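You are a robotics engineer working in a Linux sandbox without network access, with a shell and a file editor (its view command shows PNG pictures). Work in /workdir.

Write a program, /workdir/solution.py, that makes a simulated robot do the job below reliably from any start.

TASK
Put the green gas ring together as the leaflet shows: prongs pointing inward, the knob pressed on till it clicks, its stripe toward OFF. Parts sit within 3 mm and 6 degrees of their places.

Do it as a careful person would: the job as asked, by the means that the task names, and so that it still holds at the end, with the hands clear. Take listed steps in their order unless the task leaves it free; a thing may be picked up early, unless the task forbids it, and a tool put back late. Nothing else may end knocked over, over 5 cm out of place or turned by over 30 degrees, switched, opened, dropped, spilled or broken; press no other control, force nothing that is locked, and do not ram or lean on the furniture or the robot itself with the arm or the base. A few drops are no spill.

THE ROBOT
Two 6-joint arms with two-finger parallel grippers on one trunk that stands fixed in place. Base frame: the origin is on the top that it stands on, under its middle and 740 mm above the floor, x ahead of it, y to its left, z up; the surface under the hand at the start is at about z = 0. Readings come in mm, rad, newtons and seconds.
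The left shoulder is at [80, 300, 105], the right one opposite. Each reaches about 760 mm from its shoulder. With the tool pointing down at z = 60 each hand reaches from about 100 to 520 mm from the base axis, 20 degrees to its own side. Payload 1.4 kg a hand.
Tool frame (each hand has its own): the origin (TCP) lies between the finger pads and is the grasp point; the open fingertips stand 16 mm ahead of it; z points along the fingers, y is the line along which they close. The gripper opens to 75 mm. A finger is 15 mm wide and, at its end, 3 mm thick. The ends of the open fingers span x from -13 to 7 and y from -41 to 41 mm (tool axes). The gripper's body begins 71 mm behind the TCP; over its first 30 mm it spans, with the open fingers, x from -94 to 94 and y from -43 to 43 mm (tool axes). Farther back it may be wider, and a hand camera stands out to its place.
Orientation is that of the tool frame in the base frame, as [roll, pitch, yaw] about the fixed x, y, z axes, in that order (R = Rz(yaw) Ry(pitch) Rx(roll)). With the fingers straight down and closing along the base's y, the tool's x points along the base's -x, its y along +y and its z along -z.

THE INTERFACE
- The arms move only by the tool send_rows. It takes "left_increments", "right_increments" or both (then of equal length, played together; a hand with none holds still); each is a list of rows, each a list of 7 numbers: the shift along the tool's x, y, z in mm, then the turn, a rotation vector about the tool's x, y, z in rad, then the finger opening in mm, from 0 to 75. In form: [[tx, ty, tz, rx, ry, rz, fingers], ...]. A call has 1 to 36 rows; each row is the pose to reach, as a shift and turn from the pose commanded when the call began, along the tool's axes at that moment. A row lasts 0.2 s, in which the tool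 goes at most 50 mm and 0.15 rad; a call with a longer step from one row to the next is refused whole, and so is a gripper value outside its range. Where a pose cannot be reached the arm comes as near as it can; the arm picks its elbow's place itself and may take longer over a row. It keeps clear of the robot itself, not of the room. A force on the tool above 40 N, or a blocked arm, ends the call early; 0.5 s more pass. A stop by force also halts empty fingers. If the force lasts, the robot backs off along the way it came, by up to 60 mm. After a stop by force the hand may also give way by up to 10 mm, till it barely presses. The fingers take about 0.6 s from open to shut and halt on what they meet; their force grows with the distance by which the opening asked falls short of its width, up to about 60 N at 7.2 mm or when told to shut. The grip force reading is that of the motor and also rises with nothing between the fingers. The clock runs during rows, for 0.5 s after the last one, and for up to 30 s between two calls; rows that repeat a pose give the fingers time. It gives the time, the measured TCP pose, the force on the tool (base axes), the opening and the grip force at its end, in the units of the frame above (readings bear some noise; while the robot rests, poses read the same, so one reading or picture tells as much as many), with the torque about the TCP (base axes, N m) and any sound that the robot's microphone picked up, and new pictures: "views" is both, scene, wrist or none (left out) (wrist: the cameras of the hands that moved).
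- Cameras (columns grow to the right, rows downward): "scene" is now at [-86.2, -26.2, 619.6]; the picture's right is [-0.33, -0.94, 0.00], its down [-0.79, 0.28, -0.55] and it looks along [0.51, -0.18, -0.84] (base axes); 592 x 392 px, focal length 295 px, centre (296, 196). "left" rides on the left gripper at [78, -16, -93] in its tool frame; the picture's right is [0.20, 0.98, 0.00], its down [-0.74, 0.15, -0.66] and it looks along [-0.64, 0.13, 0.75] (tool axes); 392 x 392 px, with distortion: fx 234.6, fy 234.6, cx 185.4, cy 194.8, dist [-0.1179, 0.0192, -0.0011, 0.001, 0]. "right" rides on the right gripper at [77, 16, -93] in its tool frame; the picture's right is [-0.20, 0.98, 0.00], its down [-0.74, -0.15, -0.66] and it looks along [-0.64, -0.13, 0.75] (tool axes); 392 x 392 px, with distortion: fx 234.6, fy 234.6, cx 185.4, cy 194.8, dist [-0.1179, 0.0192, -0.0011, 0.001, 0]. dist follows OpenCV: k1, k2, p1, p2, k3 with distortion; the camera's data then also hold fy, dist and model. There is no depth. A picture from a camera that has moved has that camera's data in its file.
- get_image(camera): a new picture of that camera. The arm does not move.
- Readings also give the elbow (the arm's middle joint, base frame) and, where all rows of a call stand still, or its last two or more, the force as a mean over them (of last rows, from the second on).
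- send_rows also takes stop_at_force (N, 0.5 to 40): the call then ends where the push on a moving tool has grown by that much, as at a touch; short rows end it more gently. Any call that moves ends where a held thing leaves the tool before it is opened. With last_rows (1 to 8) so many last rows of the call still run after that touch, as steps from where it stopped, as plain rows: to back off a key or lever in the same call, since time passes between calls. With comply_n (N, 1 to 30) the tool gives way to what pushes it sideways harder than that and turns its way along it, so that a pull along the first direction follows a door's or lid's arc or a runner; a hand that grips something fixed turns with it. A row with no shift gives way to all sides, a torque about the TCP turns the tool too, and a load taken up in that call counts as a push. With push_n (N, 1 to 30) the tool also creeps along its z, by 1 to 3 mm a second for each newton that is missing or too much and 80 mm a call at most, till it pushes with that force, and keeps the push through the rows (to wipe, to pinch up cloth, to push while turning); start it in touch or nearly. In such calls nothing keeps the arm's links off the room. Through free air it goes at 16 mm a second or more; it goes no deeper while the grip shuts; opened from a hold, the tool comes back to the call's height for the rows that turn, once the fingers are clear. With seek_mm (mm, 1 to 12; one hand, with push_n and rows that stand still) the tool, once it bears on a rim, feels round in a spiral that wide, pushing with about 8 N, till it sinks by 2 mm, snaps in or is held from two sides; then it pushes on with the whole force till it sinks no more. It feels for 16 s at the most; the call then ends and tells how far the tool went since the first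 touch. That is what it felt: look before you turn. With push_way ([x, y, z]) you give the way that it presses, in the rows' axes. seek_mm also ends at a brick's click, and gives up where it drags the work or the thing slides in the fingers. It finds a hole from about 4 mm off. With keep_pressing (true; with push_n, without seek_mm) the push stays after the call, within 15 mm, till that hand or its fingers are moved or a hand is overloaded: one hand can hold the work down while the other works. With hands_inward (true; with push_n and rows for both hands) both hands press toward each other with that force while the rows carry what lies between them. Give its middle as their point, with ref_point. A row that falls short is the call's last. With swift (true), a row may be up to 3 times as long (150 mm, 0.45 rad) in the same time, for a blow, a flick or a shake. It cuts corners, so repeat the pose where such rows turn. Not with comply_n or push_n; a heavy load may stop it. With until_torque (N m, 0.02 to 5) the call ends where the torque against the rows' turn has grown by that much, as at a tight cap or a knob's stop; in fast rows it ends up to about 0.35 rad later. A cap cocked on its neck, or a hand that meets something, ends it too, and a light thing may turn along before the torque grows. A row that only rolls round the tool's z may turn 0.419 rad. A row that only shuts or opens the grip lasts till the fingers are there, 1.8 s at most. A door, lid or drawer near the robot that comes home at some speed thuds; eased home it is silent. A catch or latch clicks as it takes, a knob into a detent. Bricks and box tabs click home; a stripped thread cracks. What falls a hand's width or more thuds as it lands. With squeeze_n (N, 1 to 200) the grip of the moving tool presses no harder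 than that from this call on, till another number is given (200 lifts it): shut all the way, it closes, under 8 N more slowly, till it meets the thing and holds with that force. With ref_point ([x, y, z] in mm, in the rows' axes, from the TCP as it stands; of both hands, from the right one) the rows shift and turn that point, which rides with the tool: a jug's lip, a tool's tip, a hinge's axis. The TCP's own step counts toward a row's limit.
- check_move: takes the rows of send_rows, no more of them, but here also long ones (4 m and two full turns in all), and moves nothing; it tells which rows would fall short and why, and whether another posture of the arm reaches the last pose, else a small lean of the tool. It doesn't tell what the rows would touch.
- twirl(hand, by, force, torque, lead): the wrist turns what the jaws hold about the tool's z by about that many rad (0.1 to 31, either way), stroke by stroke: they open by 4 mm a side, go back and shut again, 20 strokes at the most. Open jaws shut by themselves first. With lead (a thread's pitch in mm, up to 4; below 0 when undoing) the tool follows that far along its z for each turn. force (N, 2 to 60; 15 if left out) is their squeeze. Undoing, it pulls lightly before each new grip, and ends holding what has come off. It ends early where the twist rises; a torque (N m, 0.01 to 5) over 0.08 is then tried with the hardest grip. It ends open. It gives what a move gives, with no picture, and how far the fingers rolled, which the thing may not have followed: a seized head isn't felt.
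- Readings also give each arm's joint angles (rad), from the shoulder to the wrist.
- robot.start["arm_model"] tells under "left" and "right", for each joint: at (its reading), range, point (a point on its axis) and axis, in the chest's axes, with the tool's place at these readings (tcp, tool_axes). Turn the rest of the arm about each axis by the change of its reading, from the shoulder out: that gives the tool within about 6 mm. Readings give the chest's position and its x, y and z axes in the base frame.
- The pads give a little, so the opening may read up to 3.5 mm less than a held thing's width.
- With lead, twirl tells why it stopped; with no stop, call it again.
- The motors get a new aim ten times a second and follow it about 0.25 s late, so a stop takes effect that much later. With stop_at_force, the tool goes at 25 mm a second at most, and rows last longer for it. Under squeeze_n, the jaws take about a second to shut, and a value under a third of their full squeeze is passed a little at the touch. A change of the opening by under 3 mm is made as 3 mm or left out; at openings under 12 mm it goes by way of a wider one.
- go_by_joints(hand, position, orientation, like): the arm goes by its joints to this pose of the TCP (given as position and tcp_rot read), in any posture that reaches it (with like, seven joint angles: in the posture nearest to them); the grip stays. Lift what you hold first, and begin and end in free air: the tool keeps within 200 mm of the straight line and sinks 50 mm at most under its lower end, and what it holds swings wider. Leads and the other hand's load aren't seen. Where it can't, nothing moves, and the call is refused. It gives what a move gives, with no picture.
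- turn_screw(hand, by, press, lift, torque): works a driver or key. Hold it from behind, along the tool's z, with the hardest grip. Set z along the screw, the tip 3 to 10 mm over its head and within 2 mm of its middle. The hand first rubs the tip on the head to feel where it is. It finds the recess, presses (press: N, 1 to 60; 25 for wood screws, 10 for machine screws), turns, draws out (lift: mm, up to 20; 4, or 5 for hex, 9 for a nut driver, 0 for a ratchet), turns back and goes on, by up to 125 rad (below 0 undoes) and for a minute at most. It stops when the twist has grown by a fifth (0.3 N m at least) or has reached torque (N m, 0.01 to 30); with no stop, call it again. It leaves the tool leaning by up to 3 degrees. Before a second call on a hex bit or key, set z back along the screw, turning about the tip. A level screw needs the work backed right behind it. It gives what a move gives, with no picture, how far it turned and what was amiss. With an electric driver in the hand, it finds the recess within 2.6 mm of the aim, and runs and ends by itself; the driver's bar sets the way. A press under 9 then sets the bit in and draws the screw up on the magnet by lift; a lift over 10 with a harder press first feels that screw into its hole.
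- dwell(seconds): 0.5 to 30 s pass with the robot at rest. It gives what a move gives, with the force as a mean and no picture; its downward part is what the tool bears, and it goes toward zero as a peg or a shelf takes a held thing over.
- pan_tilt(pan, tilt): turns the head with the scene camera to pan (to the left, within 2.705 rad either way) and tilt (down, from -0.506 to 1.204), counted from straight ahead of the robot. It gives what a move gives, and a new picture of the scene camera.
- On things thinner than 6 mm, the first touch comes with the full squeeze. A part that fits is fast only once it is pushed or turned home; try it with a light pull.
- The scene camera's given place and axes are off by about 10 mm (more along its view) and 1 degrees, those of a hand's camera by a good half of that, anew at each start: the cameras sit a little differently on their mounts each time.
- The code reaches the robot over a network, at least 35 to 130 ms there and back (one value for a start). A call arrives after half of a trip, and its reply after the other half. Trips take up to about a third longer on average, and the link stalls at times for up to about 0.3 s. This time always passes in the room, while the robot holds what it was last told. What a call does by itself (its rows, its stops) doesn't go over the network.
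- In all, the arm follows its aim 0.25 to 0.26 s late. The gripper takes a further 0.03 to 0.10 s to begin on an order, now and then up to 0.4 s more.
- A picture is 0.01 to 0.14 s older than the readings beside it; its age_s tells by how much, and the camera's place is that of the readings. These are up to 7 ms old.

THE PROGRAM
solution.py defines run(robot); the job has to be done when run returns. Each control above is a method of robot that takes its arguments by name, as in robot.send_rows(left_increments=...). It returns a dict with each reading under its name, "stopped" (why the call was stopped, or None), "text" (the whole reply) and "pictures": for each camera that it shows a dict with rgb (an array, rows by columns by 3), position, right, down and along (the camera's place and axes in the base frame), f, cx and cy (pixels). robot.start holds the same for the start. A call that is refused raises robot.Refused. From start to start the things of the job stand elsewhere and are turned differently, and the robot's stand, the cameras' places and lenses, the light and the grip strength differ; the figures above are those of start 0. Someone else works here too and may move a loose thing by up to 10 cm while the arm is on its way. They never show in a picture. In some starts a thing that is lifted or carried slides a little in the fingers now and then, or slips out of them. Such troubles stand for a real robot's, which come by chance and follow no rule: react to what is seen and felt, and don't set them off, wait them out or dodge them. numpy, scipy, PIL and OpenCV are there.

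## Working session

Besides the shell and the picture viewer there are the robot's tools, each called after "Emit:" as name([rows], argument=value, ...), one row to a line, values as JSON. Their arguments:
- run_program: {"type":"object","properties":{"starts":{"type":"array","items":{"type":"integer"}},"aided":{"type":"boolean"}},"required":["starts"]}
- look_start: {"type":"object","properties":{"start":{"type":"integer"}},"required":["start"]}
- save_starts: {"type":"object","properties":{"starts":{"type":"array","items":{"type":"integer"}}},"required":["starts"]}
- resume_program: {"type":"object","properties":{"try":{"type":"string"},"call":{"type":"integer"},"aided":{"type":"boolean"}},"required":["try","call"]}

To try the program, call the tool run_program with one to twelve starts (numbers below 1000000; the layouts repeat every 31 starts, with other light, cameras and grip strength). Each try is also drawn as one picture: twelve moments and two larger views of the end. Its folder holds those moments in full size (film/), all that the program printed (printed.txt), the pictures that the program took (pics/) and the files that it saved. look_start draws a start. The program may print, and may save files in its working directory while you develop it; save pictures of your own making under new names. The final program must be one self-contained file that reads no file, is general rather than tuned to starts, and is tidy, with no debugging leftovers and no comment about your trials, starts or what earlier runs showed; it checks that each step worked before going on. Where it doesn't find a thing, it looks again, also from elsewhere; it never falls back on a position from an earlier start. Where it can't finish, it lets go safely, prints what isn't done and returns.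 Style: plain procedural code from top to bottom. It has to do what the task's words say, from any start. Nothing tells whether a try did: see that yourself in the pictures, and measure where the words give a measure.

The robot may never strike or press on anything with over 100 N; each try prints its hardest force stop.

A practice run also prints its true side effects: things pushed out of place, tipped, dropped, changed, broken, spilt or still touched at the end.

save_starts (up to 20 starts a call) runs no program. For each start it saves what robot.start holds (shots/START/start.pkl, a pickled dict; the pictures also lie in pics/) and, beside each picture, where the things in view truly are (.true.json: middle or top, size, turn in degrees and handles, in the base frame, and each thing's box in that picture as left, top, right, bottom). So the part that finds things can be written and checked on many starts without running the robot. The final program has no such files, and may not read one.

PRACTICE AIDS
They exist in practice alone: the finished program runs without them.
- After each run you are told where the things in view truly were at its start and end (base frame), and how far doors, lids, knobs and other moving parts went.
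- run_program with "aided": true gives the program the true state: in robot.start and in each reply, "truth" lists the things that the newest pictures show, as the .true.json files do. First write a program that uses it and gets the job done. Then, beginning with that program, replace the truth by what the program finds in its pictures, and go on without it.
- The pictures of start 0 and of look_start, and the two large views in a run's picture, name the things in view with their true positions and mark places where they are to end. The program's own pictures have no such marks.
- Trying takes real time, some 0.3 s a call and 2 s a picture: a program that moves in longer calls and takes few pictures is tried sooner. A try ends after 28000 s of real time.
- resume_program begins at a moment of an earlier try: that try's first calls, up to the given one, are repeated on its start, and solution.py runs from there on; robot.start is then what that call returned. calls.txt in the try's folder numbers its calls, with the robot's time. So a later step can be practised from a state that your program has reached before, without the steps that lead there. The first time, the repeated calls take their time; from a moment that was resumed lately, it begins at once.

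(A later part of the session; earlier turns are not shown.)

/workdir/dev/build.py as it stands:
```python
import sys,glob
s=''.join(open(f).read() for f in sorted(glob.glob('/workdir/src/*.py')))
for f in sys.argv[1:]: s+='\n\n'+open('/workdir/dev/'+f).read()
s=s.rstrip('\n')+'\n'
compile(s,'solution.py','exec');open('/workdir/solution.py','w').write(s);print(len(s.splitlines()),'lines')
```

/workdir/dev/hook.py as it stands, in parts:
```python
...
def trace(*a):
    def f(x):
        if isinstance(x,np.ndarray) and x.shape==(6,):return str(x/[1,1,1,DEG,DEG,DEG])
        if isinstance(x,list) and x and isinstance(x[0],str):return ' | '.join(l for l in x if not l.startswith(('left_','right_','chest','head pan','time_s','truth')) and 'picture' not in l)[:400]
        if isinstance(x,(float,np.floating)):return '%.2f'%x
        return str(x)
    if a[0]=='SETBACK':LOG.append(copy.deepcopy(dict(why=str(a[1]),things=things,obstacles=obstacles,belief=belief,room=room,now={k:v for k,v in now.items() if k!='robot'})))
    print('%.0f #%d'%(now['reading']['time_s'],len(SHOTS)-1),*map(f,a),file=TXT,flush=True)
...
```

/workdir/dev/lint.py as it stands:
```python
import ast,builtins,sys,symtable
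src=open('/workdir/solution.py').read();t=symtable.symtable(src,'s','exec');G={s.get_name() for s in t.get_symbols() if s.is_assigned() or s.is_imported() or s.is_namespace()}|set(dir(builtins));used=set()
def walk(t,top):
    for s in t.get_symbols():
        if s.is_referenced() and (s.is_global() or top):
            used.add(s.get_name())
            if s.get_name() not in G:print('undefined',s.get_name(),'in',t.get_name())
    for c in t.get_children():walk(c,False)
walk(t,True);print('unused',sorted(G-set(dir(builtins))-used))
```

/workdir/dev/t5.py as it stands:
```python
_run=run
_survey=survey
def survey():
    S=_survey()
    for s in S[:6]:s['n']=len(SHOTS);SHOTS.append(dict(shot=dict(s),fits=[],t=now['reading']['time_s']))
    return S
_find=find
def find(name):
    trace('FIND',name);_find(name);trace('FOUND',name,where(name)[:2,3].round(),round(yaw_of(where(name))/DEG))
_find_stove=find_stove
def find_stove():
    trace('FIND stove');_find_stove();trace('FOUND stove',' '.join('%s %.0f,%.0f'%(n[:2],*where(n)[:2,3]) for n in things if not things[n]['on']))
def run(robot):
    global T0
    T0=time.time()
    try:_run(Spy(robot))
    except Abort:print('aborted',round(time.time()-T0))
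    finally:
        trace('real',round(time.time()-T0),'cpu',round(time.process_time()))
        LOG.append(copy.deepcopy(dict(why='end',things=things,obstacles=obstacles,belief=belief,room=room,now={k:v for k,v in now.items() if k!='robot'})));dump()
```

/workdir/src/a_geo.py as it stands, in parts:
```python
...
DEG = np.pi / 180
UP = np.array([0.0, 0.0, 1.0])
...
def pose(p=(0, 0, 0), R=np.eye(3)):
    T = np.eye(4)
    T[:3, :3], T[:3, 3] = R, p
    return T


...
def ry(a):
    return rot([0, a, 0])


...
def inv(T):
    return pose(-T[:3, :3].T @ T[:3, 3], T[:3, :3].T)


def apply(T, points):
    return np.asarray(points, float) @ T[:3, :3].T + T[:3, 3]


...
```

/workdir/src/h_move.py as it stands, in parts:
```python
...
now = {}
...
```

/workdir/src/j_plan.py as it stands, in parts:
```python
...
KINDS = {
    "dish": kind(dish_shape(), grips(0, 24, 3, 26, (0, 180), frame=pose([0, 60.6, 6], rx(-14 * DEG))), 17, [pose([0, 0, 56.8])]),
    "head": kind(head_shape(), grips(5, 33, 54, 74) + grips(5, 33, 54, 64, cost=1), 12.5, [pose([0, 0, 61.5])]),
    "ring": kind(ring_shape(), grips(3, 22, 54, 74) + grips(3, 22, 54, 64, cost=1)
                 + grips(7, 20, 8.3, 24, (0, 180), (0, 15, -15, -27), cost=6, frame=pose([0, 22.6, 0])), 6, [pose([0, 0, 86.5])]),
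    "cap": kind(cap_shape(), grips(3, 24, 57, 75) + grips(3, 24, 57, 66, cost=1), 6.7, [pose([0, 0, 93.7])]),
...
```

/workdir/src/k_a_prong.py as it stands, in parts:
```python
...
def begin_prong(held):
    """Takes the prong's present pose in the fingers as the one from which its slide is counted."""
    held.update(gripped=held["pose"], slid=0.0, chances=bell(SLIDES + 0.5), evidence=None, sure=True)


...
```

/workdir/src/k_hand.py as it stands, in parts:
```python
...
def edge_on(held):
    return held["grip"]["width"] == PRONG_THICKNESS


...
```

```bash
cd /workdir/dev; export OMP_NUM_THREADS=1 OPENBLAS_NUM_THREADS=1; cat > t9.py <<'E'
INJ={}
def inj():
    if not INJ:
        rng=np.random.default_rng(int(abs(sum(now['robot'].start['left_position'])*10+now['robot'].start['pictures']['scene']['position'][0]*100)))
        INJ.update(wall=rng.random()<.4,leg=int(rng.integers(0,6)),n=0,pitch=rng.choice([8,10,12,-8]))
        if INJ['wall']:
            for g in KINDS['ring']['grips']:
                if g['width']<10:g['cost']-=10
    return INJ
_step=step
def step():
    inj();return _step()
_take=take
def take(name,leg,site):
    _take(name,leg,site);held=now['held'][leg['hand']]
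    if edge_on(held):
        if INJ['n']==INJ['leg']:
            pad=apply(inv(held['gripped']),10*UP);trace('INJECT pitch',INJ['pitch'])
            held['pose']=held['gripped']@pose(pad,ry(-INJ['pitch']*DEG))@pose(-pad);begin_prong(held)
        INJ['n']+=1
E
python3 build.py hook.py t5.py t9.py; python3 lint.py; (python3 q20.py 0 & python3 q20.py 1; wait) | sort -n | cut -c1-200
```

```text
2418 lines
unused []
0 d:r+8(2) h:r+34(4) r:r+8(1) c:r+8(2) p:r+0(2) p:r+8(2)r-10(3) p:r+0(2) p:r+8(2) k:r+16(2) 9s
1 d:l+8(2) h:l+8(1) r:l+16(2) c:l+8(1) p:l-10(3) p:l+23(2)l+0(3) p:l+0(3) p:l+8(1) k:l+8(1) 8s
2 d:l+8(2) h:l+8(2) ring? c:l+16(2) p:r+16(2) p:l+16(4)r+16(1) p:l-10(3)l+29(3) p:r+16(1) k:l+23(2) 6s
3 d:l+8(2) h:l+8(2) r:l-19(3) c:l+16(2) p:r+16(2) p:l+16(3)r+16(2) p:l+8(2)r+16(2) p:l+8(2)r+16(2) k:r+29(3) 9s
4 d:l+8(2) h:l-10(2) r:l+16(1) c:r+23(2) p:r+23(16) p:r+23(16) p:r+16(2) p:l-19(5)r+8(2) k:r+8(2) 7s
5 d:l+8(2) h:l+8(1) r:l+16(1) c:l+8(2) p:l+0(2) p:l+16(1)l+0(2) p:l+0(2) p:l+8(2) k:l-10(2) 9s
6 d:l+8(2) h:r-10(3) r:r+23(2) c:r+0(2) p:r-10(3) p:r+16(2)r+0(3) p:r+0(3) p:r-10(2) k:r-10(2) 8s
7 d:l+8(2) h:l-10(3) r:l-10(4) c:r+8(2) p:r+0(2) p:r+16(2)r+0(2) p:r+0(2) p:r+8(1) k:r-10(2) 8s
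8 d:l+8(2) h:l+8(2) r:l+8(1) c:l+8(2) p:r+23(2) p:l+16(3)r+23(2) p:l+8(2)l+23(3) p:r+23(2) k:l+23(4) 11s
9 d:l+8(2) h:l+8(2) r:l+29(2) c:l+8(1) p:l+8(2) p:l+8(2)l-10(3) p:l+8(2) p:l+8(1) k:l+8(2) 8s
10 d:l+8(2) h:l+8(2) r:l+0(2) c:l+23(2) p:l+0(3) p:r+16(2) p:l+8(2)r+16(2) p:l+16(2)r+16(2) k:l+0(2) 13s
11 d:l+8(2) h:l+8(1) r:l+16(1) c:l+8(1) p:l+16(3) p:l+8(2) p:l+8(2) p:l+8(1) k:l+8(4) 8s
12 d:l+8(2) h:l+8(2) r:l+16(2) c:r+16(2) p:r+16(2) p:l-19(4)r+0(4) p:r-10(4) p:r+8(1) k:r+8(5) 11s
13 d:l+8(2) h:l+8(2) r:l-10(2) c:l+8(2) p:r+23(2) p:l+16(2)r+16(1) p:l+0(2)r+16(2) p:l+16(2)r+16(1) k:r+16(2) 12s
14 d:l+0(2) h:l+0(2) r:l+23(2) c:l+8(2) p:l+8(2) p:l+8(2)l+8(2) p:l+8(2)l+8(2) p:l+16(1) k:l+0(2) 8s
15 d:l+8(2) h:l+8(1) r:l+16(1) c:l+8(2) p:l+0(3) p:l+16(2)l+0(3) p:l+0(2) p:l+8(2) k:l-10(4) 9s
16 d:l+8(2) h:l+8(1) r:l+0(1) c:l+0(2) p:l+8(2) p:l+8(2)l-19(6) p:l+8(2) p:l+8(2) k:FAIL 25s
17 d:r+8(2) h:r+8(1) r:r+8(1) c:r+8(1) p:r+34(16) p:r+23(2) p:r+8(4)r+53(6) p:r+39(20) k:r+8(1) 9s
18 d:l+8(2) h:l+8(1) r:l+8(1) c:l+8(2) p:l+0(2) p:l+0(2)l+8(2) p:l+8(2)l+0(2) p:l+8(2) k:l+8(5) 8s
19 d:l+8(2) h:l+23(3) r:l+8(1) c:l+8(2) p:l+8(2) p:l+8(2)l-10(5) p:l+8(2) p:l+8(2) k:l+0(2) 7s
20 d:l+8(2) h:l+8(2) r:l-19(4) c:l+0(2) p:l+0(3) p:l+16(1)l+0(3) p:l+8(3) p:r+23(2) k:l+8(5) 9s
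21 d:l+8(2) h:l+8(2) r:l+16(1) c:r-10(3) p:r+16(2) p:l-19(4)r-19(9) p:r-10(5) p:r+16(1) k:l+0(2) 10s
22 d:l+8(2) h:l+16(2) r:l-10(2) c:r+16(2) p:l+39(5) p:r+29(4)r-10(10) p:r-10(6) p:r+16(1) k:l+8(2) 9s
23 d:l+8(2) h:l+0(2) r:l+0(2) c:l+16(2) p:r+16(2) p:l+16(2)r+16(1) p:l+0(3)r+16(2) p:l+16(2)r+16(1) k:r+16(2) 11s
24 d:l+8(2) h:l+8(1) r:l+0(2) c:l+0(2) p:l+8(3) p:l+8(3) p:l+8(2) p:l+0(2) k:l+8(8) 10s
25 d:l+8(2) h:l+0(2) r:l+8(1) c:l+29(3) p:l+8(3) p:l+0(3)l+8(2) p:l+0(2)l+8(3) p:l+16(2) k:l+8(6) 9s
26 d:r+8(2) h:r+8(2) r:r+16(2) c:r+16(2) p:r-19(16) p:r+16(2) p:r+8(3)r+23(3) p:r+23(2) k:r+49(8)r+0(2) 26s
27 d:l+8(2) h:l+8(2) r:l+29(2) c:r+16(2) p:r+16(2) p:l+23(3)r+16(1) p:l-10(3)l+29(3) p:r+16(1) k:r+8(2) 10s
28 d:l+8(2) h:l+8(2) r:l-10(3) c:l+8(1) p:l+8(2) p:l+8(2)l+0(6) p:l+16(3) p:r+23(2) k:l+8(2) 9s
29 d:r+8(2) h:r+0(2) r:r+0(2) c:r+8(2) p:r+8(2) p:r+8(2)r+8(2) p:r+0(2)r+8(2) p:r+8(2) k:r+8(5) 11s
30 d:l+8(2) h:l+8(2) r:l+8(2) c:r+16(2) p:r+16(2) p:l+16(2)r+16(1) p:l+16(2)l+29(3) p:r+16(1) k:r+8(2) 8s
```

Emit:
run_program(starts=[186,187,191,192,193,195,196,197,199,200,204,206], aided=true)

```text
start 186: the program crashed; ended at 1269 s after 573 calls; force stops 0; side effects: none; picture: runs/032_start186/film.png
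truly, at the start (base frame, mm): gas ring body middle [309.0, -187.0, 37.0], turned -96.0 degrees; enamel drip dish middle [394.0, 136.0, 10.0], turned -27.0 degrees; burner head middle [80.0, -64.0, 16.0], turned 1.0 degrees; brass flame ring middle [250.0, 65.0, 7.0], turned -77.0 degrees; burner cap middle [49.0, -499.0, 8.0], turned -176.0 degrees; iron pot prong middle [347.0, -394.0, 44.0], turned 154.0 degrees; iron pot prong middle [329.0, -430.0, 44.0], turned 154.0 degrees; iron pot prong middle [312.0, -466.0, 44.0], turned 154.0 degrees; iron pot prong middle [294.0, -502.0, 44.0], turned 154.0 degrees; gas ring knob middle [428.0, -455.0, 14.0], turned -112.0 degrees; rubber buffer middle [197.0, -655.0, 8.0], turned 90.0 degrees; rubber buffer middle [197.0, -720.0, 8.0], turned 90.0 degrees; drain plate middle [275.0, -685.0, 6.0], turned -90.0 degrees; wooden plunger middle [370.0, -685.0, 29.0], turned -90.0 degrees; support rack middle [303.0, -439.0, 12.0], turned -116.0 degrees; tofu press base middle [255.0, -885.0, 67.0], turned -90.0 degrees
truly, at the end (base frame, mm): gas ring body middle [309.0, -187.0, 37.0], turned -96.0 degrees; enamel drip dish middle [318.0, -188.0, 66.0], turned -35.0 degrees; burner head middle [317.0, -187.0, 77.0], turned -31.0 degrees; brass flame ring middle [317.0, -188.0, 93.0], turned -167.0 degrees; burner cap middle [318.0, -188.0, 102.0], turned -75.0 degrees; iron pot prong middle [347.0, -394.0, 44.0], turned 154.0 degrees; iron pot prong middle [329.0, -430.0, 44.0], turned 154.0 degrees; iron pot prong middle [312.0, -466.0, 44.0], turned 154.0 degrees; iron pot prong middle [214.0, -377.0, 10.0], turned 45.0 degrees; gas ring knob middle [428.0, -455.0, 14.0], turned -112.0 degrees; support rack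 middle [303.0, -439.0, 12.0], turned -116.0 degrees; bean cup middle [170.0, 560.0, 21.0], turned -84.0 degrees; omelette cup middle [175.0, 655.0, 21.0], turned -99.0 degrees; rubber buffer middle [197.0, -655.0, 8.0], turned 90.0 degrees; drain plate middle [275.0, -685.0, 6.0], turned -90.0 degrees; rubber buffer middle [197.0, -720.0, 8.0], turned 90.0 degrees
Traceback (most recent call last):
  File "solution.py", line 2392, in run
    try:_run(Spy(robot))
        ~~~~^^^^^^^^^^^^
  File "solution.py", line 2311, in run
    work()
    ~~~~^^
  File "solution.py", line 2285, in work
    if step():
       ~~~~^^
  File "solution.py", line 2410, in step
    inj();return _step()
                 ~~~~~^^
  File "solution.py", line 2240, in step
    find_prong(fallen[0])
    ~~~~~~~~~~^^^^^^^^^^^
  File "solution.py", line 2139, in find_prong
    found = [prong_near(name, place)]
             ~~~~~~~~~~^^^^^^^^^^^^^
  File "solution.py", line 2131, in prong_near
    found = [measured_prong(shots, T) for T in outlined_prongs(shots, place)] if len(shots) > 1 else []
             ~~~~~~~~~~~~~~^^^^^^^^^^
  File "solution.py", line 2097, in measured_prong
    fits = [locate(shot, shape, inv(shot["camera"]) @ T, spread(*[size] * 6), [apply(inv(shot["camera"]), stove)], 3)
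            ~~~~~~^^^^^^^^^^^^^^^^^^^^^^^^^^^^^^^^^^^^^^^^^^^^^^^^^^^^^^^^^^^^^^^^^^^^^^^^^^^^^^^^^^^^^^^^^^^^^^^^^^^
TypeError: locate() takes from 4 to 5 positional arguments but 6 were given

start 187: the program ran to its end; ended at 1231 s after 569 calls; force stops 0; side effects: none; picture: runs/032_start187/film.png
truly, at the start (base frame, mm): gas ring body middle [327.0, 528.0, 37.0], turned -89.0 degrees; enamel drip dish middle [315.0, 819.0, 10.0], turned -108.0 degrees; burner head middle [77.0, 610.0, 16.0], turned 156.0 degrees; brass flame ring middle [101.0, 763.0, 7.0], turned -13.0 degrees; burner cap middle [241.0, 231.0, 8.0], turned -26.0 degrees; iron pot prong middle [379.0, 329.0, 44.0], turned -166.0 degrees; iron pot prong middle [388.0, 290.0, 44.0], turned -166.0 degrees; iron pot prong middle [398.0, 251.0, 44.0], turned -166.0 degrees; iron pot prong middle [407.0, 212.0, 44.0], turned -166.0 degrees; gas ring knob middle [231.0, 343.0, 14.0], turned -137.0 degrees; support rack middle [373.0, 265.0, 12.0], turned -76.0 degrees; long side board middle [335.0, -352.0, 40.0], turned -180.0 degrees; long side board middle [335.0, -394.0, 40.0], turned -180.0 degrees; long board rack middle [335.0, -373.0, 10.0], turned -90.0 degrees; press bar middle [380.0, -185.0, 7.0], turned -90.0 degrees; leaflet middle [569.0, -185.0, 133.0], turned -90.0 degrees
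truly, at the end (base frame, mm): gas ring body middle [327.0, 528.0, 37.0], turned -89.0 degrees; enamel drip dish middle [336.0, 529.0, 66.0], turned -176.0 degrees; burner head middle [335.0, 528.0, 77.0], turned 110.0 degrees; brass flame ring middle [335.0, 527.0, 93.0], turned -22.0 degrees; burner cap middle [335.0, 527.0, 102.0], turned 36.0 degrees; iron pot prong middle [287.0, 576.0, 90.0], turned 136.0 degrees; iron pot prong middle [287.0, 479.0, 90.0], turned -134.0 degrees; iron pot prong middle [383.0, 577.0, 90.0], turned 46.0 degrees; iron pot prong middle [384.0, 481.0, 90.0], turned -44.0 degrees; gas ring knob middle [223.0, 527.0, 73.0], turned -89.0 degrees; long side board middle [335.0, -352.0, 40.0], turned -180.0 degrees; long board rack middle [335.0, -373.0, 10.0], turned -90.0 degrees
The gas ring is put together.

start 191: the program crashed; ended at 1262 s after 544 calls; force stops 0; side effects: none; picture: runs/032_start191/film.png
truly, at the start (base frame, mm): gas ring body middle [274.0, 442.0, 37.0], turned -93.0 degrees; enamel drip dish middle [427.0, 685.0, 10.0], turned -173.0 degrees; burner head middle [113.0, 646.0, 16.0], turned 26.0 degrees; brass flame ring middle [222.0, 712.0, 7.0], turned 52.0 degrees; burner cap middle [123.0, 169.0, 8.0], turned -111.0 degrees; iron pot prong middle [362.0, 236.0, 44.0], turned 171.0 degrees; iron pot prong middle [356.0, 197.0, 44.0], turned 171.0 degrees; iron pot prong middle [350.0, 157.0, 44.0], turned 171.0 degrees; iron pot prong middle [344.0, 117.0, 44.0], turned 171.0 degrees; gas ring knob middle [210.0, 210.0, 14.0], turned 116.0 degrees; press bar middle [380.0, -285.0, 7.0], turned -90.0 degrees; leaflet middle [569.0, -285.0, 133.0], turned -90.0 degrees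; support rack middle [334.0, 180.0, 12.0], turned -99.0 degrees; tofu press base middle [255.0, -285.0, 67.0], turned -90.0 degrees; long side board middle [335.0, -452.0, 40.0], turned -180.0 degrees; leaflet middle [607.0, 368.0, 133.0], turned -93.0 degrees
truly, at the end (base frame, mm): gas ring body middle [274.0, 441.0, 37.0], turned -93.0 degrees; enamel drip dish middle [281.0, 441.0, 66.0], turned 160.0 degrees; burner head middle [282.0, 441.0, 77.0], turned -37.0 degrees; brass flame ring middle [282.0, 442.0, 93.0], turned 67.0 degrees; burner cap middle [283.0, 442.0, 102.0], turned -9.0 degrees; iron pot prong middle [363.0, 235.0, 44.0], turned 171.0 degrees; iron pot prong middle [218.0, 614.0, 10.0], turned -179.0 degrees; iron pot prong middle [327.0, 390.0, 90.0], turned -48.0 degrees; iron pot prong middle [332.0, 487.0, 90.0], turned 42.0 degrees; gas ring knob middle [210.0, 210.0, 14.0], turned 116.0 degrees; tofu press base middle [255.0, -285.0, 67.0], turned -90.0 degrees; support rack middle [334.0, 179.0, 12.0], turned -99.0 degrees
Traceback (most recent call last):
  File "solution.py", line 2392, in run
    try:_run(Spy(robot))
        ~~~~^^^^^^^^^^^^
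  File "solution.py", line 2311, in run
    work()
    ~~~~^^
  File "solution.py", line 2285, in work
    if step():
       ~~~~^^
  File "solution.py", line 2410, in step
    inj();return _step()
                 ~~~~~^^
  File "solution.py", line 2240, in step
    find_prong(fallen[0])
    ~~~~~~~~~~^^^^^^^^^^^
  File "solution.py", line 2139, in find_prong
    found = [prong_near(name, place)]
             ~~~~~~~~~~^^^^^^^^^^^^^
  File "solution.py", line 2131, in prong_near
    found = [measured_prong(shots, T) for T in outlined_prongs(shots, place)] if len(shots) > 1 else []
             ~~~~~~~~~~~~~~^^^^^^^^^^
  File "solution.py", line 2097, in measured_prong
    fits = [locate(shot, shape, inv(shot["camera"]) @ T, spread(*[size] * 6), [apply(inv(shot["camera"]), stove)], 3)
            ~~~~~~^^^^^^^^^^^^^^^^^^^^^^^^^^^^^^^^^^^^^^^^^^^^^^^^^^^^^^^^^^^^^^^^^^^^^^^^^^^^^^^^^^^^^^^^^^^^^^^^^^^
TypeError: locate() takes from 4 to 5 positional arguments but 6 were given

start 192: the program ran to its end; ended at 974 s after 482 calls; force stops 0; side effects: none; picture: runs/032_start192/film.png
truly, at the start (base frame, mm): gas ring body middle [312.0, -95.0, 37.0], turned -90.0 degrees; enamel drip dish middle [326.0, 110.0, 10.0], turned -96.0 degrees; burner head middle [98.0, 19.0, 16.0], turned 57.0 degrees; brass flame ring middle [201.0, 199.0, 7.0], turned -5.0 degrees; burner cap middle [343.0, -326.0, 8.0], turned 168.0 degrees; iron pot prong middle [255.0, -270.0, 44.0], turned 176.0 degrees; iron pot prong middle [252.0, -310.0, 44.0], turned 176.0 degrees; iron pot prong middle [250.0, -349.0, 44.0], turned 176.0 degrees; gas ring knob middle [318.0, -453.0, 14.0], turned 84.0 degrees; support rack middle [231.0, -328.0, 12.0],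 turned -94.0 degrees; wooden plunger middle [370.0, -585.0, 29.0], turned -90.0 degrees; leaflet middle [613.0, -56.0, 133.0], turned -92.0 degrees; drain plate middle [275.0, -585.0, 6.0], turned -90.0 degrees; rubber buffer middle [197.0, -555.0, 8.0], turned 90.0 degrees; tomato cup middle [175.0, 565.0, 21.0], turned -76.0 degrees; rubber buffer middle [197.0, -620.0, 8.0], turned 90.0 degrees
truly, at the end (base frame, mm): gas ring body middle [312.0, -95.0, 37.0], turned -90.0 degrees; enamel drip dish middle [320.0, -94.0, 66.0], turned -95.0 degrees; burner head middle [320.0, -95.0, 77.0], turned -50.0 degrees; brass flame ring middle [321.0, -94.0, 93.0], turned 155.0 degrees; burner cap middle [321.0, -94.0, 102.0], turned 144.0 degrees; iron pot prong middle [368.0, -47.0, 90.0], turned 45.0 degrees; iron pot prong middle [368.0, -143.0, 90.0], turned -45.0 degrees; iron pot prong middle [271.0, -143.0, 90.0], turned -135.0 degrees; iron pot prong middle [272.0, -47.0, 90.0], turned 135.0 degrees; gas ring knob middle [208.0, -95.0, 73.0], turned -90.0 degrees; bean cup middle [170.0, 660.0, 21.0], turned -84.0 degrees; rubber buffer middle [197.0, -555.0, 8.0], turned 90.0 degrees; rubber buffer middle [197.0, -620.0, 8.0], turned 90.0 degrees; drain plate middle [275.0, -585.0, 6.0], turned -90.0 degrees; omelette cup middle [175.0, 755.0, 21.0], turned -99.0 degrees; tofu press base middle [255.0, -785.0, 67.0], turned -90.0 degrees
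The gas ring is put together.

start 193: the program ran to its end; ended at 1535 s after 716 calls; force stops 0; side effects: gr finger2 is still touched; picture: runs/032_start193/film.png
truly, at the start (base frame, mm): gas ring body middle [266.0, -82.0, 37.0], turned -102.0 degrees; enamel drip dish middle [339.0, 192.0, 10.0], turned 16.0 degrees; burner head middle [144.0, 208.0, 16.0], turned -110.0 degrees; brass flame ring middle [42.0, 167.0, 7.0], turned -89.0 degrees; burner cap middle [251.0, -317.0, 8.0], turned 88.0 degrees; iron pot prong middle [366.0, -247.0, 44.0], turned 180.0 degrees; iron pot prong middle [365.0, -287.0, 44.0], turned 180.0 degrees; iron pot prong middle [365.0, -327.0, 44.0], turned 180.0 degrees; iron pot prong middle [365.0, -367.0, 44.0], turned 180.0 degrees; gas ring knob middle [305.0, -476.0, 14.0], turned 125.0 degrees; support rack middle [345.0, -307.0, 12.0], turned -90.0 degrees; leaflet middle [579.0, -93.0, 133.0], turned -94.0 degrees; wooden plunger middle [370.0, -585.0, 29.0], turned -90.0 degrees; drain plate middle [275.0, -585.0, 6.0], turned -90.0 degrees; rubber buffer middle [197.0, -555.0, 8.0], turned 90.0 degrees; tomato cup middle [175.0, 565.0, 21.0], turned -76.0 degrees
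truly, at the end (base frame, mm): gas ring body middle [266.0, -82.0, 37.0], turned -102.0 degrees; enamel drip dish middle [274.0, -84.0, 66.0], turned -93.0 degrees; burner head middle [274.0, -84.0, 77.0], turned -99.0 degrees; brass flame ring middle [274.0, -84.0, 93.0], turned -124.0 degrees; burner cap middle [275.0, -85.0, 102.0], turned 173.0 degrees; iron pot prong middle [370.0, -247.0, 46.0], turned 180.0 degrees; iron pot prong middle [364.0, -287.0, 44.0], turned 180.0 degrees; iron pot prong middle [367.0, -367.0, 107.0], turned -180.0 degrees; iron pot prong middle [331.0, -47.0, 90.0], turned 33.0 degrees; gas ring knob middle [305.0, -476.0, 14.0], turned 125.0 degrees; support rack middle [344.0, -307.0, 12.0], turned -90.0 degrees; wooden plunger middle [370.0, -585.0, 29.0], turned -90.0 degrees; drain plate middle [275.0, -585.0, 6.0], turned -90.0 degrees; tomato cup middle [175.0, 565.0, 21.0], turned -76.0 degrees; bean cup middle [170.0, 660.0, 21.0], turned -84.0 degrees; omelette cup middle [175.0, 755.0, 21.0], turned -99.0 degrees
aborted 1589

start 195: the program ran to its end; ended at 911 s after 459 calls; force stops 0; side effects: none; picture: runs/032_start195/film.png
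truly, at the start (base frame, mm): gas ring body middle [311.0, 394.0, 37.0], turned -94.0 degrees; enamel drip dish middle [251.0, 607.0, 10.0], turned -13.0 degrees; burner head middle [50.0, 481.0, 16.0], turned -61.0 degrees; brass flame ring middle [385.0, 720.0, 7.0], turned -69.0 degrees; burner cap middle [277.0, 18.0, 8.0], turned -171.0 degrees; iron pot prong middle [344.0, 244.0, 44.0], turned -171.0 degrees; iron pot prong middle [350.0, 204.0, 44.0], turned -171.0 degrees; iron pot prong middle [356.0, 165.0, 44.0], turned -171.0 degrees; iron pot prong middle [363.0, 125.0, 44.0], turned -171.0 degrees; gas ring knob middle [177.0, 118.0, 14.0], turned -62.0 degrees; press bar middle [380.0, -285.0, 7.0], turned -90.0 degrees; leaflet middle [569.0, -285.0, 133.0], turned -90.0 degrees; support rack middle [333.0, 181.0, 12.0], turned -81.0 degrees; tofu press base middle [255.0, -285.0, 67.0], turned -90.0 degrees; long side board middle [335.0, -452.0, 40.0], turned -180.0 degrees; long board rack middle [335.0, -473.0, 10.0], turned -90.0 degrees
truly, at the end (base frame, mm): gas ring body middle [311.0, 394.0, 37.0], turned -94.0 degrees; enamel drip dish middle [320.0, 394.0, 66.0], turned -39.0 degrees; burner head middle [319.0, 394.0, 77.0], turned -124.0 degrees; brass flame ring middle [319.0, 394.0, 93.0], turned -49.0 degrees; burner cap middle [319.0, 394.0, 102.0], turned -55.0 degrees; iron pot prong middle [268.0, 350.0, 90.0], turned -139.0 degrees; iron pot prong middle [275.0, 446.0, 90.0], turned 131.0 degrees; iron pot prong middle [371.0, 439.0, 90.0], turned 41.0 degrees; iron pot prong middle [364.0, 342.0, 90.0], turned -49.0 degrees; gas ring knob middle [207.0, 402.0, 73.0], turned -94.0 degrees; tofu press base middle [255.0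, -285.0, 67.0], turned -90.0 degrees
The gas ring is put together.

start 196: the program ran to its end; ended at 1449 s after 643 calls; force stops 0; side effects: none; picture: runs/032_start196/film.png
truly, at the start (base frame, mm): gas ring body middle [256.0, 111.0, 37.0], turned -92.0 degrees; enamel drip dish middle [327.0, 307.0, 10.0], turned 6.0 degrees; burner head middle [155.0, 430.0, 16.0], turned 155.0 degrees; brass flame ring middle [204.0, 321.0, 7.0], turned -16.0 degrees; burner cap middle [418.0, -58.0, 8.0], turned -101.0 degrees; iron pot prong middle [261.0, -87.0, 44.0], turned -149.0 degrees; iron pot prong middle [282.0, -121.0, 44.0], turned -149.0 degrees; iron pot prong middle [302.0, -156.0, 44.0], turned -149.0 degrees; iron pot prong middle [322.0, -190.0, 44.0], turned -149.0 degrees; gas ring knob middle [128.0, -90.0, 14.0], turned -18.0 degrees; wooden plunger middle [370.0, -385.0, 29.0], turned -90.0 degrees; drain plate middle [275.0, -385.0, 6.0], turned -90.0 degrees; support rack middle [275.0, -149.0, 12.0], turned -59.0 degrees; rubber buffer middle [197.0, -355.0, 8.0], turned 90.0 degrees; leaflet middle [581.0, 121.0, 133.0], turned -91.0 degrees; press bar middle [380.0, -585.0, 7.0], turned -90.0 degrees
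truly, at the end (base frame, mm): gas ring body middle [256.0, 111.0, 37.0], turned -92.0 degrees; enamel drip dish middle [264.0, 111.0, 66.0], turned 28.0 degrees; burner head middle [264.0, 111.0, 77.0], turned 165.0 degrees; brass flame ring middle [264.0, 111.0, 93.0], turned -54.0 degrees; burner cap middle [264.0, 111.0, 102.0], turned -139.0 degrees; iron pot prong middle [219.0, 161.0, 90.0], turned 133.0 degrees; iron pot prong middle [314.0, 157.0, 90.0], turned 43.0 degrees; iron pot prong middle [311.0, 61.0, 90.0], turned -47.0 degrees; iron pot prong middle [215.0, 65.0, 90.0], turned -137.0 degrees; gas ring knob middle [152.0, 116.0, 73.0], turned -92.0 degrees; tofu press base middle [255.0, -585.0, 67.0], turned -90.0 degrees; tomato cup middle [175.0, 765.0, 21.0], turned -76.0 degrees; long side board middle [335.0, -752.0, 40.0], turned -180.0 degrees; press bar middle [380.0, -585.0, 7.0], turned -90.0 degrees; drain plate middle [275.0, -385.0, 6.0], turned -90.0 degrees; long side board middle [335.0, -794.0, 40.0], turned -180.0 degrees
The gas ring is put together.

start 197: the program crashed; ended at 1277 s after 537 calls; force stops 0; side effects: none; picture: runs/032_start197/film.png
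truly, at the start (base frame, mm): gas ring body middle [344.0, 440.0, 37.0], turned -85.0 degrees; enamel drip dish middle [364.0, 722.0, 10.0], turned 50.0 degrees; burner head middle [122.0, 594.0, 16.0], turned -19.0 degrees; brass flame ring middle [220.0, 714.0, 7.0], turned 11.0 degrees; burner cap middle [205.0, 154.0, 8.0], turned -166.0 degrees; iron pot prong middle [333.0, 198.0, 44.0], turned -141.0 degrees; iron pot prong middle [358.0, 167.0, 44.0], turned -141.0 degrees; iron pot prong middle [383.0, 136.0, 44.0], turned -141.0 degrees; iron pot prong middle [409.0, 105.0, 44.0], turned -141.0 degrees; gas ring knob middle [220.0, 48.0, 14.0], turned 11.0 degrees; press bar middle [380.0, -285.0, 7.0], turned -90.0 degrees; leaflet middle [569.0, -285.0, 133.0], turned -90.0 degrees; tofu press base middle [255.0, -285.0, 67.0], turned -90.0 degrees; long side board middle [335.0, -452.0, 40.0], turned -180.0 degrees; support rack middle [355.0, 139.0, 12.0], turned -51.0 degrees; long board rack middle [335.0, -473.0, 10.0], turned -90.0 degrees
truly, at the end (base frame, mm): gas ring body middle [258.0, 443.0, 37.0], turned -85.0 degrees; enamel drip dish middle [267.0, 444.0, 66.0], turned 45.0 degrees; burner cap middle [266.0, 443.0, 102.0], turned -102.0 degrees; iron pot prong middle [223.0, 392.0, 90.0], turned -130.0 degrees; iron pot prong middle [399.0, 239.0, 10.0], turned 45.0 degrees; iron pot prong middle [319.0, 400.0, 90.0], turned -40.0 degrees; gas ring knob middle [220.0, 48.0, 14.0], turned 11.0 degrees; support rack middle [354.0, 137.0, 12.0], turned -50.0 degrees; leaflet middle [608.0, 442.0, 133.0], turned -89.0 degrees; long side board middle [335.0, -494.0, 40.0], turned -180.0 degrees; long side board middle [335.0, -452.0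, 40.0], turned -180.0 degrees; long board rack middle [335.0, -473.0, 10.0], turned -90.0 degrees; tofu press base middle [255.0, -285.0, 67.0], turned -90.0 degrees; wooden plunger middle [370.0, -85.0, 29.0], turned -90.0 degrees; rubber buffer middle [197.0, -55.0, 8.0], turned 90.0 degrees; drain plate middle [275.0, -85.0, 6.0], turned -90.0 degrees
Traceback (most recent call last):
  File "solution.py", line 2392, in run
    try:_run(Spy(robot))
        ~~~~^^^^^^^^^^^^
  File "solution.py", line 2311, in run
    work()
    ~~~~^^
  File "solution.py", line 2285, in work
    if step():
       ~~~~^^
  File "solution.py", line 2410, in step
    inj();return _step()
                 ~~~~~^^
  File "solution.py", line 2240, in step
    find_prong(fallen[0])
    ~~~~~~~~~~^^^^^^^^^^^
  File "solution.py", line 2139, in find_prong
    found = [prong_near(name, place)]
             ~~~~~~~~~~^^^^^^^^^^^^^
  File "solution.py", line 2131, in prong_near
    found = [measured_prong(shots, T) for T in outlined_prongs(shots, place)] if len(shots) > 1 else []
             ~~~~~~~~~~~~~~^^^^^^^^^^
  File "solution.py", line 2097, in measured_prong
    fits = [locate(shot, shape, inv(shot["camera"]) @ T, spread(*[size] * 6), [apply(inv(shot["camera"]), stove)], 3)
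            ~~~~~~^^^^^^^^^^^^^^^^^^^^^^^^^^^^^^^^^^^^^^^^^^^^^^^^^^^^^^^^^^^^^^^^^^^^^^^^^^^^^^^^^^^^^^^^^^^^^^^^^^^
TypeError: locate() takes from 4 to 5 positional arguments but 6 were given

start 199: the program crashed; ended at 667 s after 333 calls; force stops 0; side effects: none; picture: runs/032_start199/film.png
truly, at the start (base frame, mm): gas ring body middle [337.0, 111.0, 37.0], turned -84.0 degrees; enamel drip dish middle [382.0, 331.0, 10.0], turned -106.0 degrees; burner head middle [242.0, 337.0, 16.0], turned 88.0 degrees; brass flame ring middle [125.0, 427.0, 7.0], turned 58.0 degrees; burner cap middle [121.0, -52.0, 8.0], turned 27.0 degrees; iron pot prong middle [351.0, -60.0, 44.0], turned -163.0 degrees; iron pot prong middle [362.0, -98.0, 44.0], turned -163.0 degrees; iron pot prong middle [374.0, -137.0, 44.0], turned -163.0 degrees; iron pot prong middle [385.0, -175.0, 44.0], turned -163.0 degrees; gas ring knob middle [227.0, -225.0, 14.0], turned -107.0 degrees; wooden plunger middle [370.0, -385.0, 29.0], turned -90.0 degrees; drain plate middle [275.0, -385.0, 6.0], turned -90.0 degrees; support rack middle [349.0, -123.0, 12.0], turned -73.0 degrees; rubber buffer middle [197.0, -355.0, 8.0], turned 90.0 degrees; leaflet middle [616.0, 85.0, 133.0], turned -90.0 degrees; press bar middle [380.0, -585.0, 7.0], turned -90.0 degrees
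truly, at the end (base frame, mm): gas ring body middle [337.0, 111.0, 37.0], turned -84.0 degrees; enamel drip dish middle [346.0, 111.0, 66.0], turned -170.0 degrees; burner head middle [345.0, 111.0, 77.0], turned 36.0 degrees; brass flame ring middle [346.0, 111.0, 93.0], turned 78.0 degrees; burner cap middle [346.0, 111.0, 102.0], turned 35.0 degrees; iron pot prong middle [134.0, 122.0, 34.0], turned -47.0 degrees; iron pot prong middle [398.0, 69.0, 90.0], turned -39.0 degrees; iron pot prong middle [374.0, -136.0, 44.0], turned -163.0 degrees; iron pot prong middle [385.0, -175.0, 44.0], turned -163.0 degrees; gas ring knob middle [227.0, -225.0, 14.0], turned -107.0 degrees; tofu press base middle [255.0, -585.0, 67.0], turned -90.0 degrees; support rack middle [349.0, -123.0, 12.0], turned -73.0 degrees; rubber buffer middle [197.0, -420.0, 8.0], turned 90.0 degrees; long side board middle [335.0, -752.0, 40.0], turned -180.0 degrees; press bar middle [380.0, -585.0, 7.0], turned -90.0 degrees; long side board middle [335.0, -794.0, 40.0], turned -180.0 degrees
Traceback (most recent call last):
  File "solution.py", line 2392, in run
    try:_run(Spy(robot))
        ~~~~^^^^^^^^^^^^
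  File "solution.py", line 2311, in run
    work()
    ~~~~^^
  File "solution.py", line 2285, in work
    if step():
       ~~~~^^
  File "solution.py", line 2410, in step
    inj();return _step()
                 ~~~~~^^
  File "solution.py", line 2240, in step
    find_prong(fallen[0])
    ~~~~~~~~~~^^^^^^^^^^^
  File "solution.py", line 2139, in find_prong
    found = [prong_near(name, place)]
             ~~~~~~~~~~^^^^^^^^^^^^^
  File "solution.py", line 2131, in prong_near
    found = [measured_prong(shots, T) for T in outlined_prongs(shots, place)] if len(shots) > 1 else []
             ~~~~~~~~~~~~~~^^^^^^^^^^
  File "solution.py", line 2097, in measured_prong
    fits = [locate(shot, shape, inv(shot["camera"]) @ T, spread(*[size] * 6), [apply(inv(shot["camera"]), stove)], 3)
            ~~~~~~^^^^^^^^^^^^^^^^^^^^^^^^^^^^^^^^^^^^^^^^^^^^^^^^^^^^^^^^^^^^^^^^^^^^^^^^^^^^^^^^^^^^^^^^^^^^^^^^^^^
TypeError: locate() takes from 4 to 5 positional arguments but 6 were given

start 200: the program ran to its end; ended at 990 s after 485 calls; force stops 0; side effects: none; picture: runs/032_start200/film.png
truly, at the start (base frame, mm): gas ring body middle [310.0, 397.0, 37.0], turned -91.0 degrees; enamel drip dish middle [313.0, 603.0, 10.0], turned 98.0 degrees; burner head middle [102.0, 527.0, 16.0], turned -3.0 degrees; brass flame ring middle [260.0, 750.0, 7.0], turned -81.0 degrees; burner cap middle [97.0, 153.0, 8.0], turned -172.0 degrees; iron pot prong middle [399.0, 243.0, 44.0], turned -167.0 degrees; iron pot prong middle [408.0, 204.0, 44.0], turned -167.0 degrees; iron pot prong middle [417.0, 165.0, 44.0], turned -167.0 degrees; iron pot prong middle [426.0, 126.0, 44.0], turned -167.0 degrees; gas ring knob middle [202.0, 245.0, 14.0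], turned -174.0 degrees; press bar middle [380.0, -285.0, 7.0], turned -90.0 degrees; support rack middle [393.0, 180.0, 12.0], turned -77.0 degrees; leaflet middle [569.0, -285.0, 133.0], turned -90.0 degrees; tofu press base middle [255.0, -285.0, 67.0], turned -90.0 degrees; long side board middle [335.0, -452.0, 40.0], turned -180.0 degrees; long board rack middle [335.0, -473.0, 10.0], turned -90.0 degrees
truly, at the end (base frame, mm): gas ring body middle [310.0, 397.0, 37.0], turned -91.0 degrees; enamel drip dish middle [319.0, 397.0, 66.0], turned 73.0 degrees; burner head middle [318.0, 397.0, 77.0], turned -51.0 degrees; brass flame ring middle [319.0, 397.0, 93.0], turned -106.0 degrees; burner cap middle [319.0, 396.0, 102.0], turned -150.0 degrees; iron pot prong middle [368.0, 444.0, 90.0], turned 44.0 degrees; iron pot prong middle [365.0, 348.0, 90.0], turned -46.0 degrees; iron pot prong middle [272.0, 446.0, 90.0], turned 134.0 degrees; iron pot prong middle [270.0, 350.0, 90.0], turned -136.0 degrees; gas ring knob middle [206.0, 400.0, 73.0], turned -91.0 degrees; tofu press base middle [255.0, -285.0, 67.0], turned -90.0 degrees
The gas ring is put together.

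start 204: the program crashed; ended at 997 s after 444 calls; force stops 0; side effects: none; picture: runs/032_start204/film.png
truly, at the start (base frame, mm): gas ring body middle [260.0, 393.0, 37.0], turned -86.0 degrees; enamel drip dish middle [329.0, 737.0, 10.0], turned -56.0 degrees; burner head middle [68.0, 636.0, 16.0], turned 51.0 degrees; brass flame ring middle [203.0, 580.0, 7.0], turned -70.0 degrees; burner cap middle [132.0, 173.0, 8.0], turned -15.0 degrees; iron pot prong middle [357.0, 214.0, 44.0], turned 173.0 degrees; iron pot prong middle [352.0, 175.0, 44.0], turned 173.0 degrees; iron pot prong middle [347.0, 135.0, 44.0], turned 173.0 degrees; iron pot prong middle [341.0, 95.0, 44.0], turned 173.0 degrees; gas ring knob middle [440.0, 153.0, 14.0], turned 100.0 degrees; press bar middle [380.0, -285.0, 7.0], turned -90.0 degrees; leaflet middle [569.0, -285.0, 133.0], turned -90.0 degrees; tofu press base middle [255.0, -285.0, 67.0], turned -90.0 degrees; support rack middle [329.0, 157.0, 12.0], turned -97.0 degrees; long side board middle [335.0, -452.0, 40.0], turned -180.0 degrees; leaflet middle [579.0, 382.0, 133.0], turned -89.0 degrees
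truly, at the end (base frame, mm): gas ring body middle [260.0, 393.0, 37.0], turned -86.0 degrees; enamel drip dish middle [267.0, 394.0, 66.0], turned -29.0 degrees; burner head middle [268.0, 394.0, 77.0], turned -18.0 degrees; brass flame ring middle [268.0, 394.0, 93.0], turned -8.0 degrees; burner cap middle [268.0, 394.0, 102.0], turned -24.0 degrees; iron pot prong middle [357.0, 214.0, 44.0], turned 172.0 degrees; iron pot prong middle [351.0, 175.0, 44.0], turned 172.0 degrees; iron pot prong middle [319.0, 348.0, 90.0], turned -41.0 degrees; iron pot prong middle [198.0, 676.0, 10.0], turned -89.0 degrees; gas ring knob middle [440.0, 153.0, 14.0], turned 100.0 degrees; tofu press base middle [255.0, -285.0, 67.0], turned -90.0 degrees; tomato cup middle [175.0, 1065.0, 21.0], turned -76.0 degrees
Traceback (most recent call last):
  File "solution.py", line 2392, in run
    try:_run(Spy(robot))
        ~~~~^^^^^^^^^^^^
  File "solution.py", line 2311, in run
    work()
    ~~~~^^
  File "solution.py", line 2285, in work
    if step():
       ~~~~^^
  File "solution.py", line 2410, in step
    inj();return _step()
                 ~~~~~^^
  File "solution.py", line 2240, in step
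    find_prong(fallen[0])
    ~~~~~~~~~~^^^^^^^^^^^
  File "solution.py", line 2139, in find_prong
    found = [prong_near(name, place)]
             ~~~~~~~~~~^^^^^^^^^^^^^
  File "solution.py", line 2131, in prong_near
    found = [measured_prong(shots, T) for T in outlined_prongs(shots, place)] if len(shots) > 1 else []
             ~~~~~~~~~~~~~~^^^^^^^^^^
  File "solution.py", line 2097, in measured_prong
    fits = [locate(shot, shape, inv(shot["camera"]) @ T, spread(*[size] * 6), [apply(inv(shot["camera"]), stove)], 3)
            ~~~~~~^^^^^^^^^^^^^^^^^^^^^^^^^^^^^^^^^^^^^^^^^^^^^^^^^^^^^^^^^^^^^^^^^^^^^^^^^^^^^^^^^^^^^^^^^^^^^^^^^^^
TypeError: locate() takes from 4 to 5 positional arguments but 6 were given

start 206: the program crashed; ended at 1007 s after 491 calls; force stops 0; side effects: none; picture: runs/032_start206/film.png
truly, at the start (base frame, mm): gas ring body middle [276.0, 165.0, 37.0], turned -90.0 degrees; enamel drip dish middle [367.0, 375.0, 10.0], turned -177.0 degrees; burner head middle [141.0, 420.0, 16.0], turned 132.0 degrees; brass flame ring middle [-9.0, 212.0, 7.0], turned -119.0 degrees; burner cap middle [73.0, -92.0, 8.0], turned -72.0 degrees; iron pot prong middle [275.0, 22.0, 44.0], turned 174.0 degrees; iron pot prong middle [271.0, -18.0, 44.0], turned 174.0 degrees; iron pot prong middle [267.0, -58.0, 44.0], turned 174.0 degrees; iron pot prong middle [264.0, -98.0, 44.0], turned 174.0 degrees; gas ring knob middle [355.0, -7.0, 14.0], turned 51.0 degrees; wooden plunger middle [320.0, -335.0, 29.0], turned -90.0 degrees; leaflet middle [557.0, 182.0, 133.0], turned -91.0 degrees; drain plate middle [225.0, -335.0, 6.0], turned -90.0 degrees; leaflet middle [519.0, -535.0, 133.0], turned -90.0 degrees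; press bar middle [330.0, -535.0, 7.0], turned -90.0 degrees; rubber buffer middle [147.0, -305.0, 8.0], turned 90.0 degrees
truly, at the end (base frame, mm): gas ring body middle [276.0, 165.0, 37.0], turned -90.0 degrees; enamel drip dish middle [284.0, 165.0, 66.0], turned 111.0 degrees; burner head middle [284.0, 165.0, 77.0], turned 142.0 degrees; brass flame ring middle [285.0, 166.0, 93.0], turned 74.0 degrees; burner cap middle [285.0, 166.0, 102.0], turned 154.0 degrees; iron pot prong middle [332.0, 117.0, 90.0], turned -45.0 degrees; iron pot prong middle [332.0, 214.0, 90.0], turned 45.0 degrees; iron pot prong middle [236.0, 213.0, 90.0], turned 135.0 degrees; iron pot prong middle [134.0, -9.0, 10.0], turned -50.0 degrees; gas ring knob middle [355.0, -7.0, 14.0], turned 51.0 degrees; support rack middle [246.0, -39.0, 12.0], turned -97.0 degrees; drain plate middle [225.0, -335.0, 6.0], turned -90.0 degrees; wooden plunger middle [320.0, -335.0, 29.0], turned -90.0 degrees; tomato cup middle [125.0, 815.0, 21.0], turned -76.0 degrees
Traceback (most recent call last):
  File "solution.py", line 2392, in run
    try:_run(Spy(robot))
        ~~~~^^^^^^^^^^^^
  File "solution.py", line 2311, in run
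    work()
    ~~~~^^
  File "solution.py", line 2285, in work
    if step():
       ~~~~^^
  File "solution.py", line 2410, in step
    inj();return _step()
                 ~~~~~^^
  File "solution.py", line 2240, in step
    find_prong(fallen[0])
    ~~~~~~~~~~^^^^^^^^^^^
  File "solution.py", line 2139, in find_prong
    found = [prong_near(name, place)]
             ~~~~~~~~~~^^^^^^^^^^^^^
  File "solution.py", line 2131, in prong_near
    found = [measured_prong(shots, T) for T in outlined_prongs(shots, place)] if len(shots) > 1 else []
             ~~~~~~~~~~~~~~^^^^^^^^^^
  File "solution.py", line 2097, in measured_prong
    fits = [locate(shot, shape, inv(shot["camera"]) @ T, spread(*[size] * 6), [apply(inv(shot["camera"]), stove)], 3)
            ~~~~~~^^^^^^^^^^^^^^^^^^^^^^^^^^^^^^^^^^^^^^^^^^^^^^^^^^^^^^^^^^^^^^^^^^^^^^^^^^^^^^^^^^^^^^^^^^^^^^^^^^^
TypeError: locate() takes from 4 to 5 positional arguments but 6 were given
```

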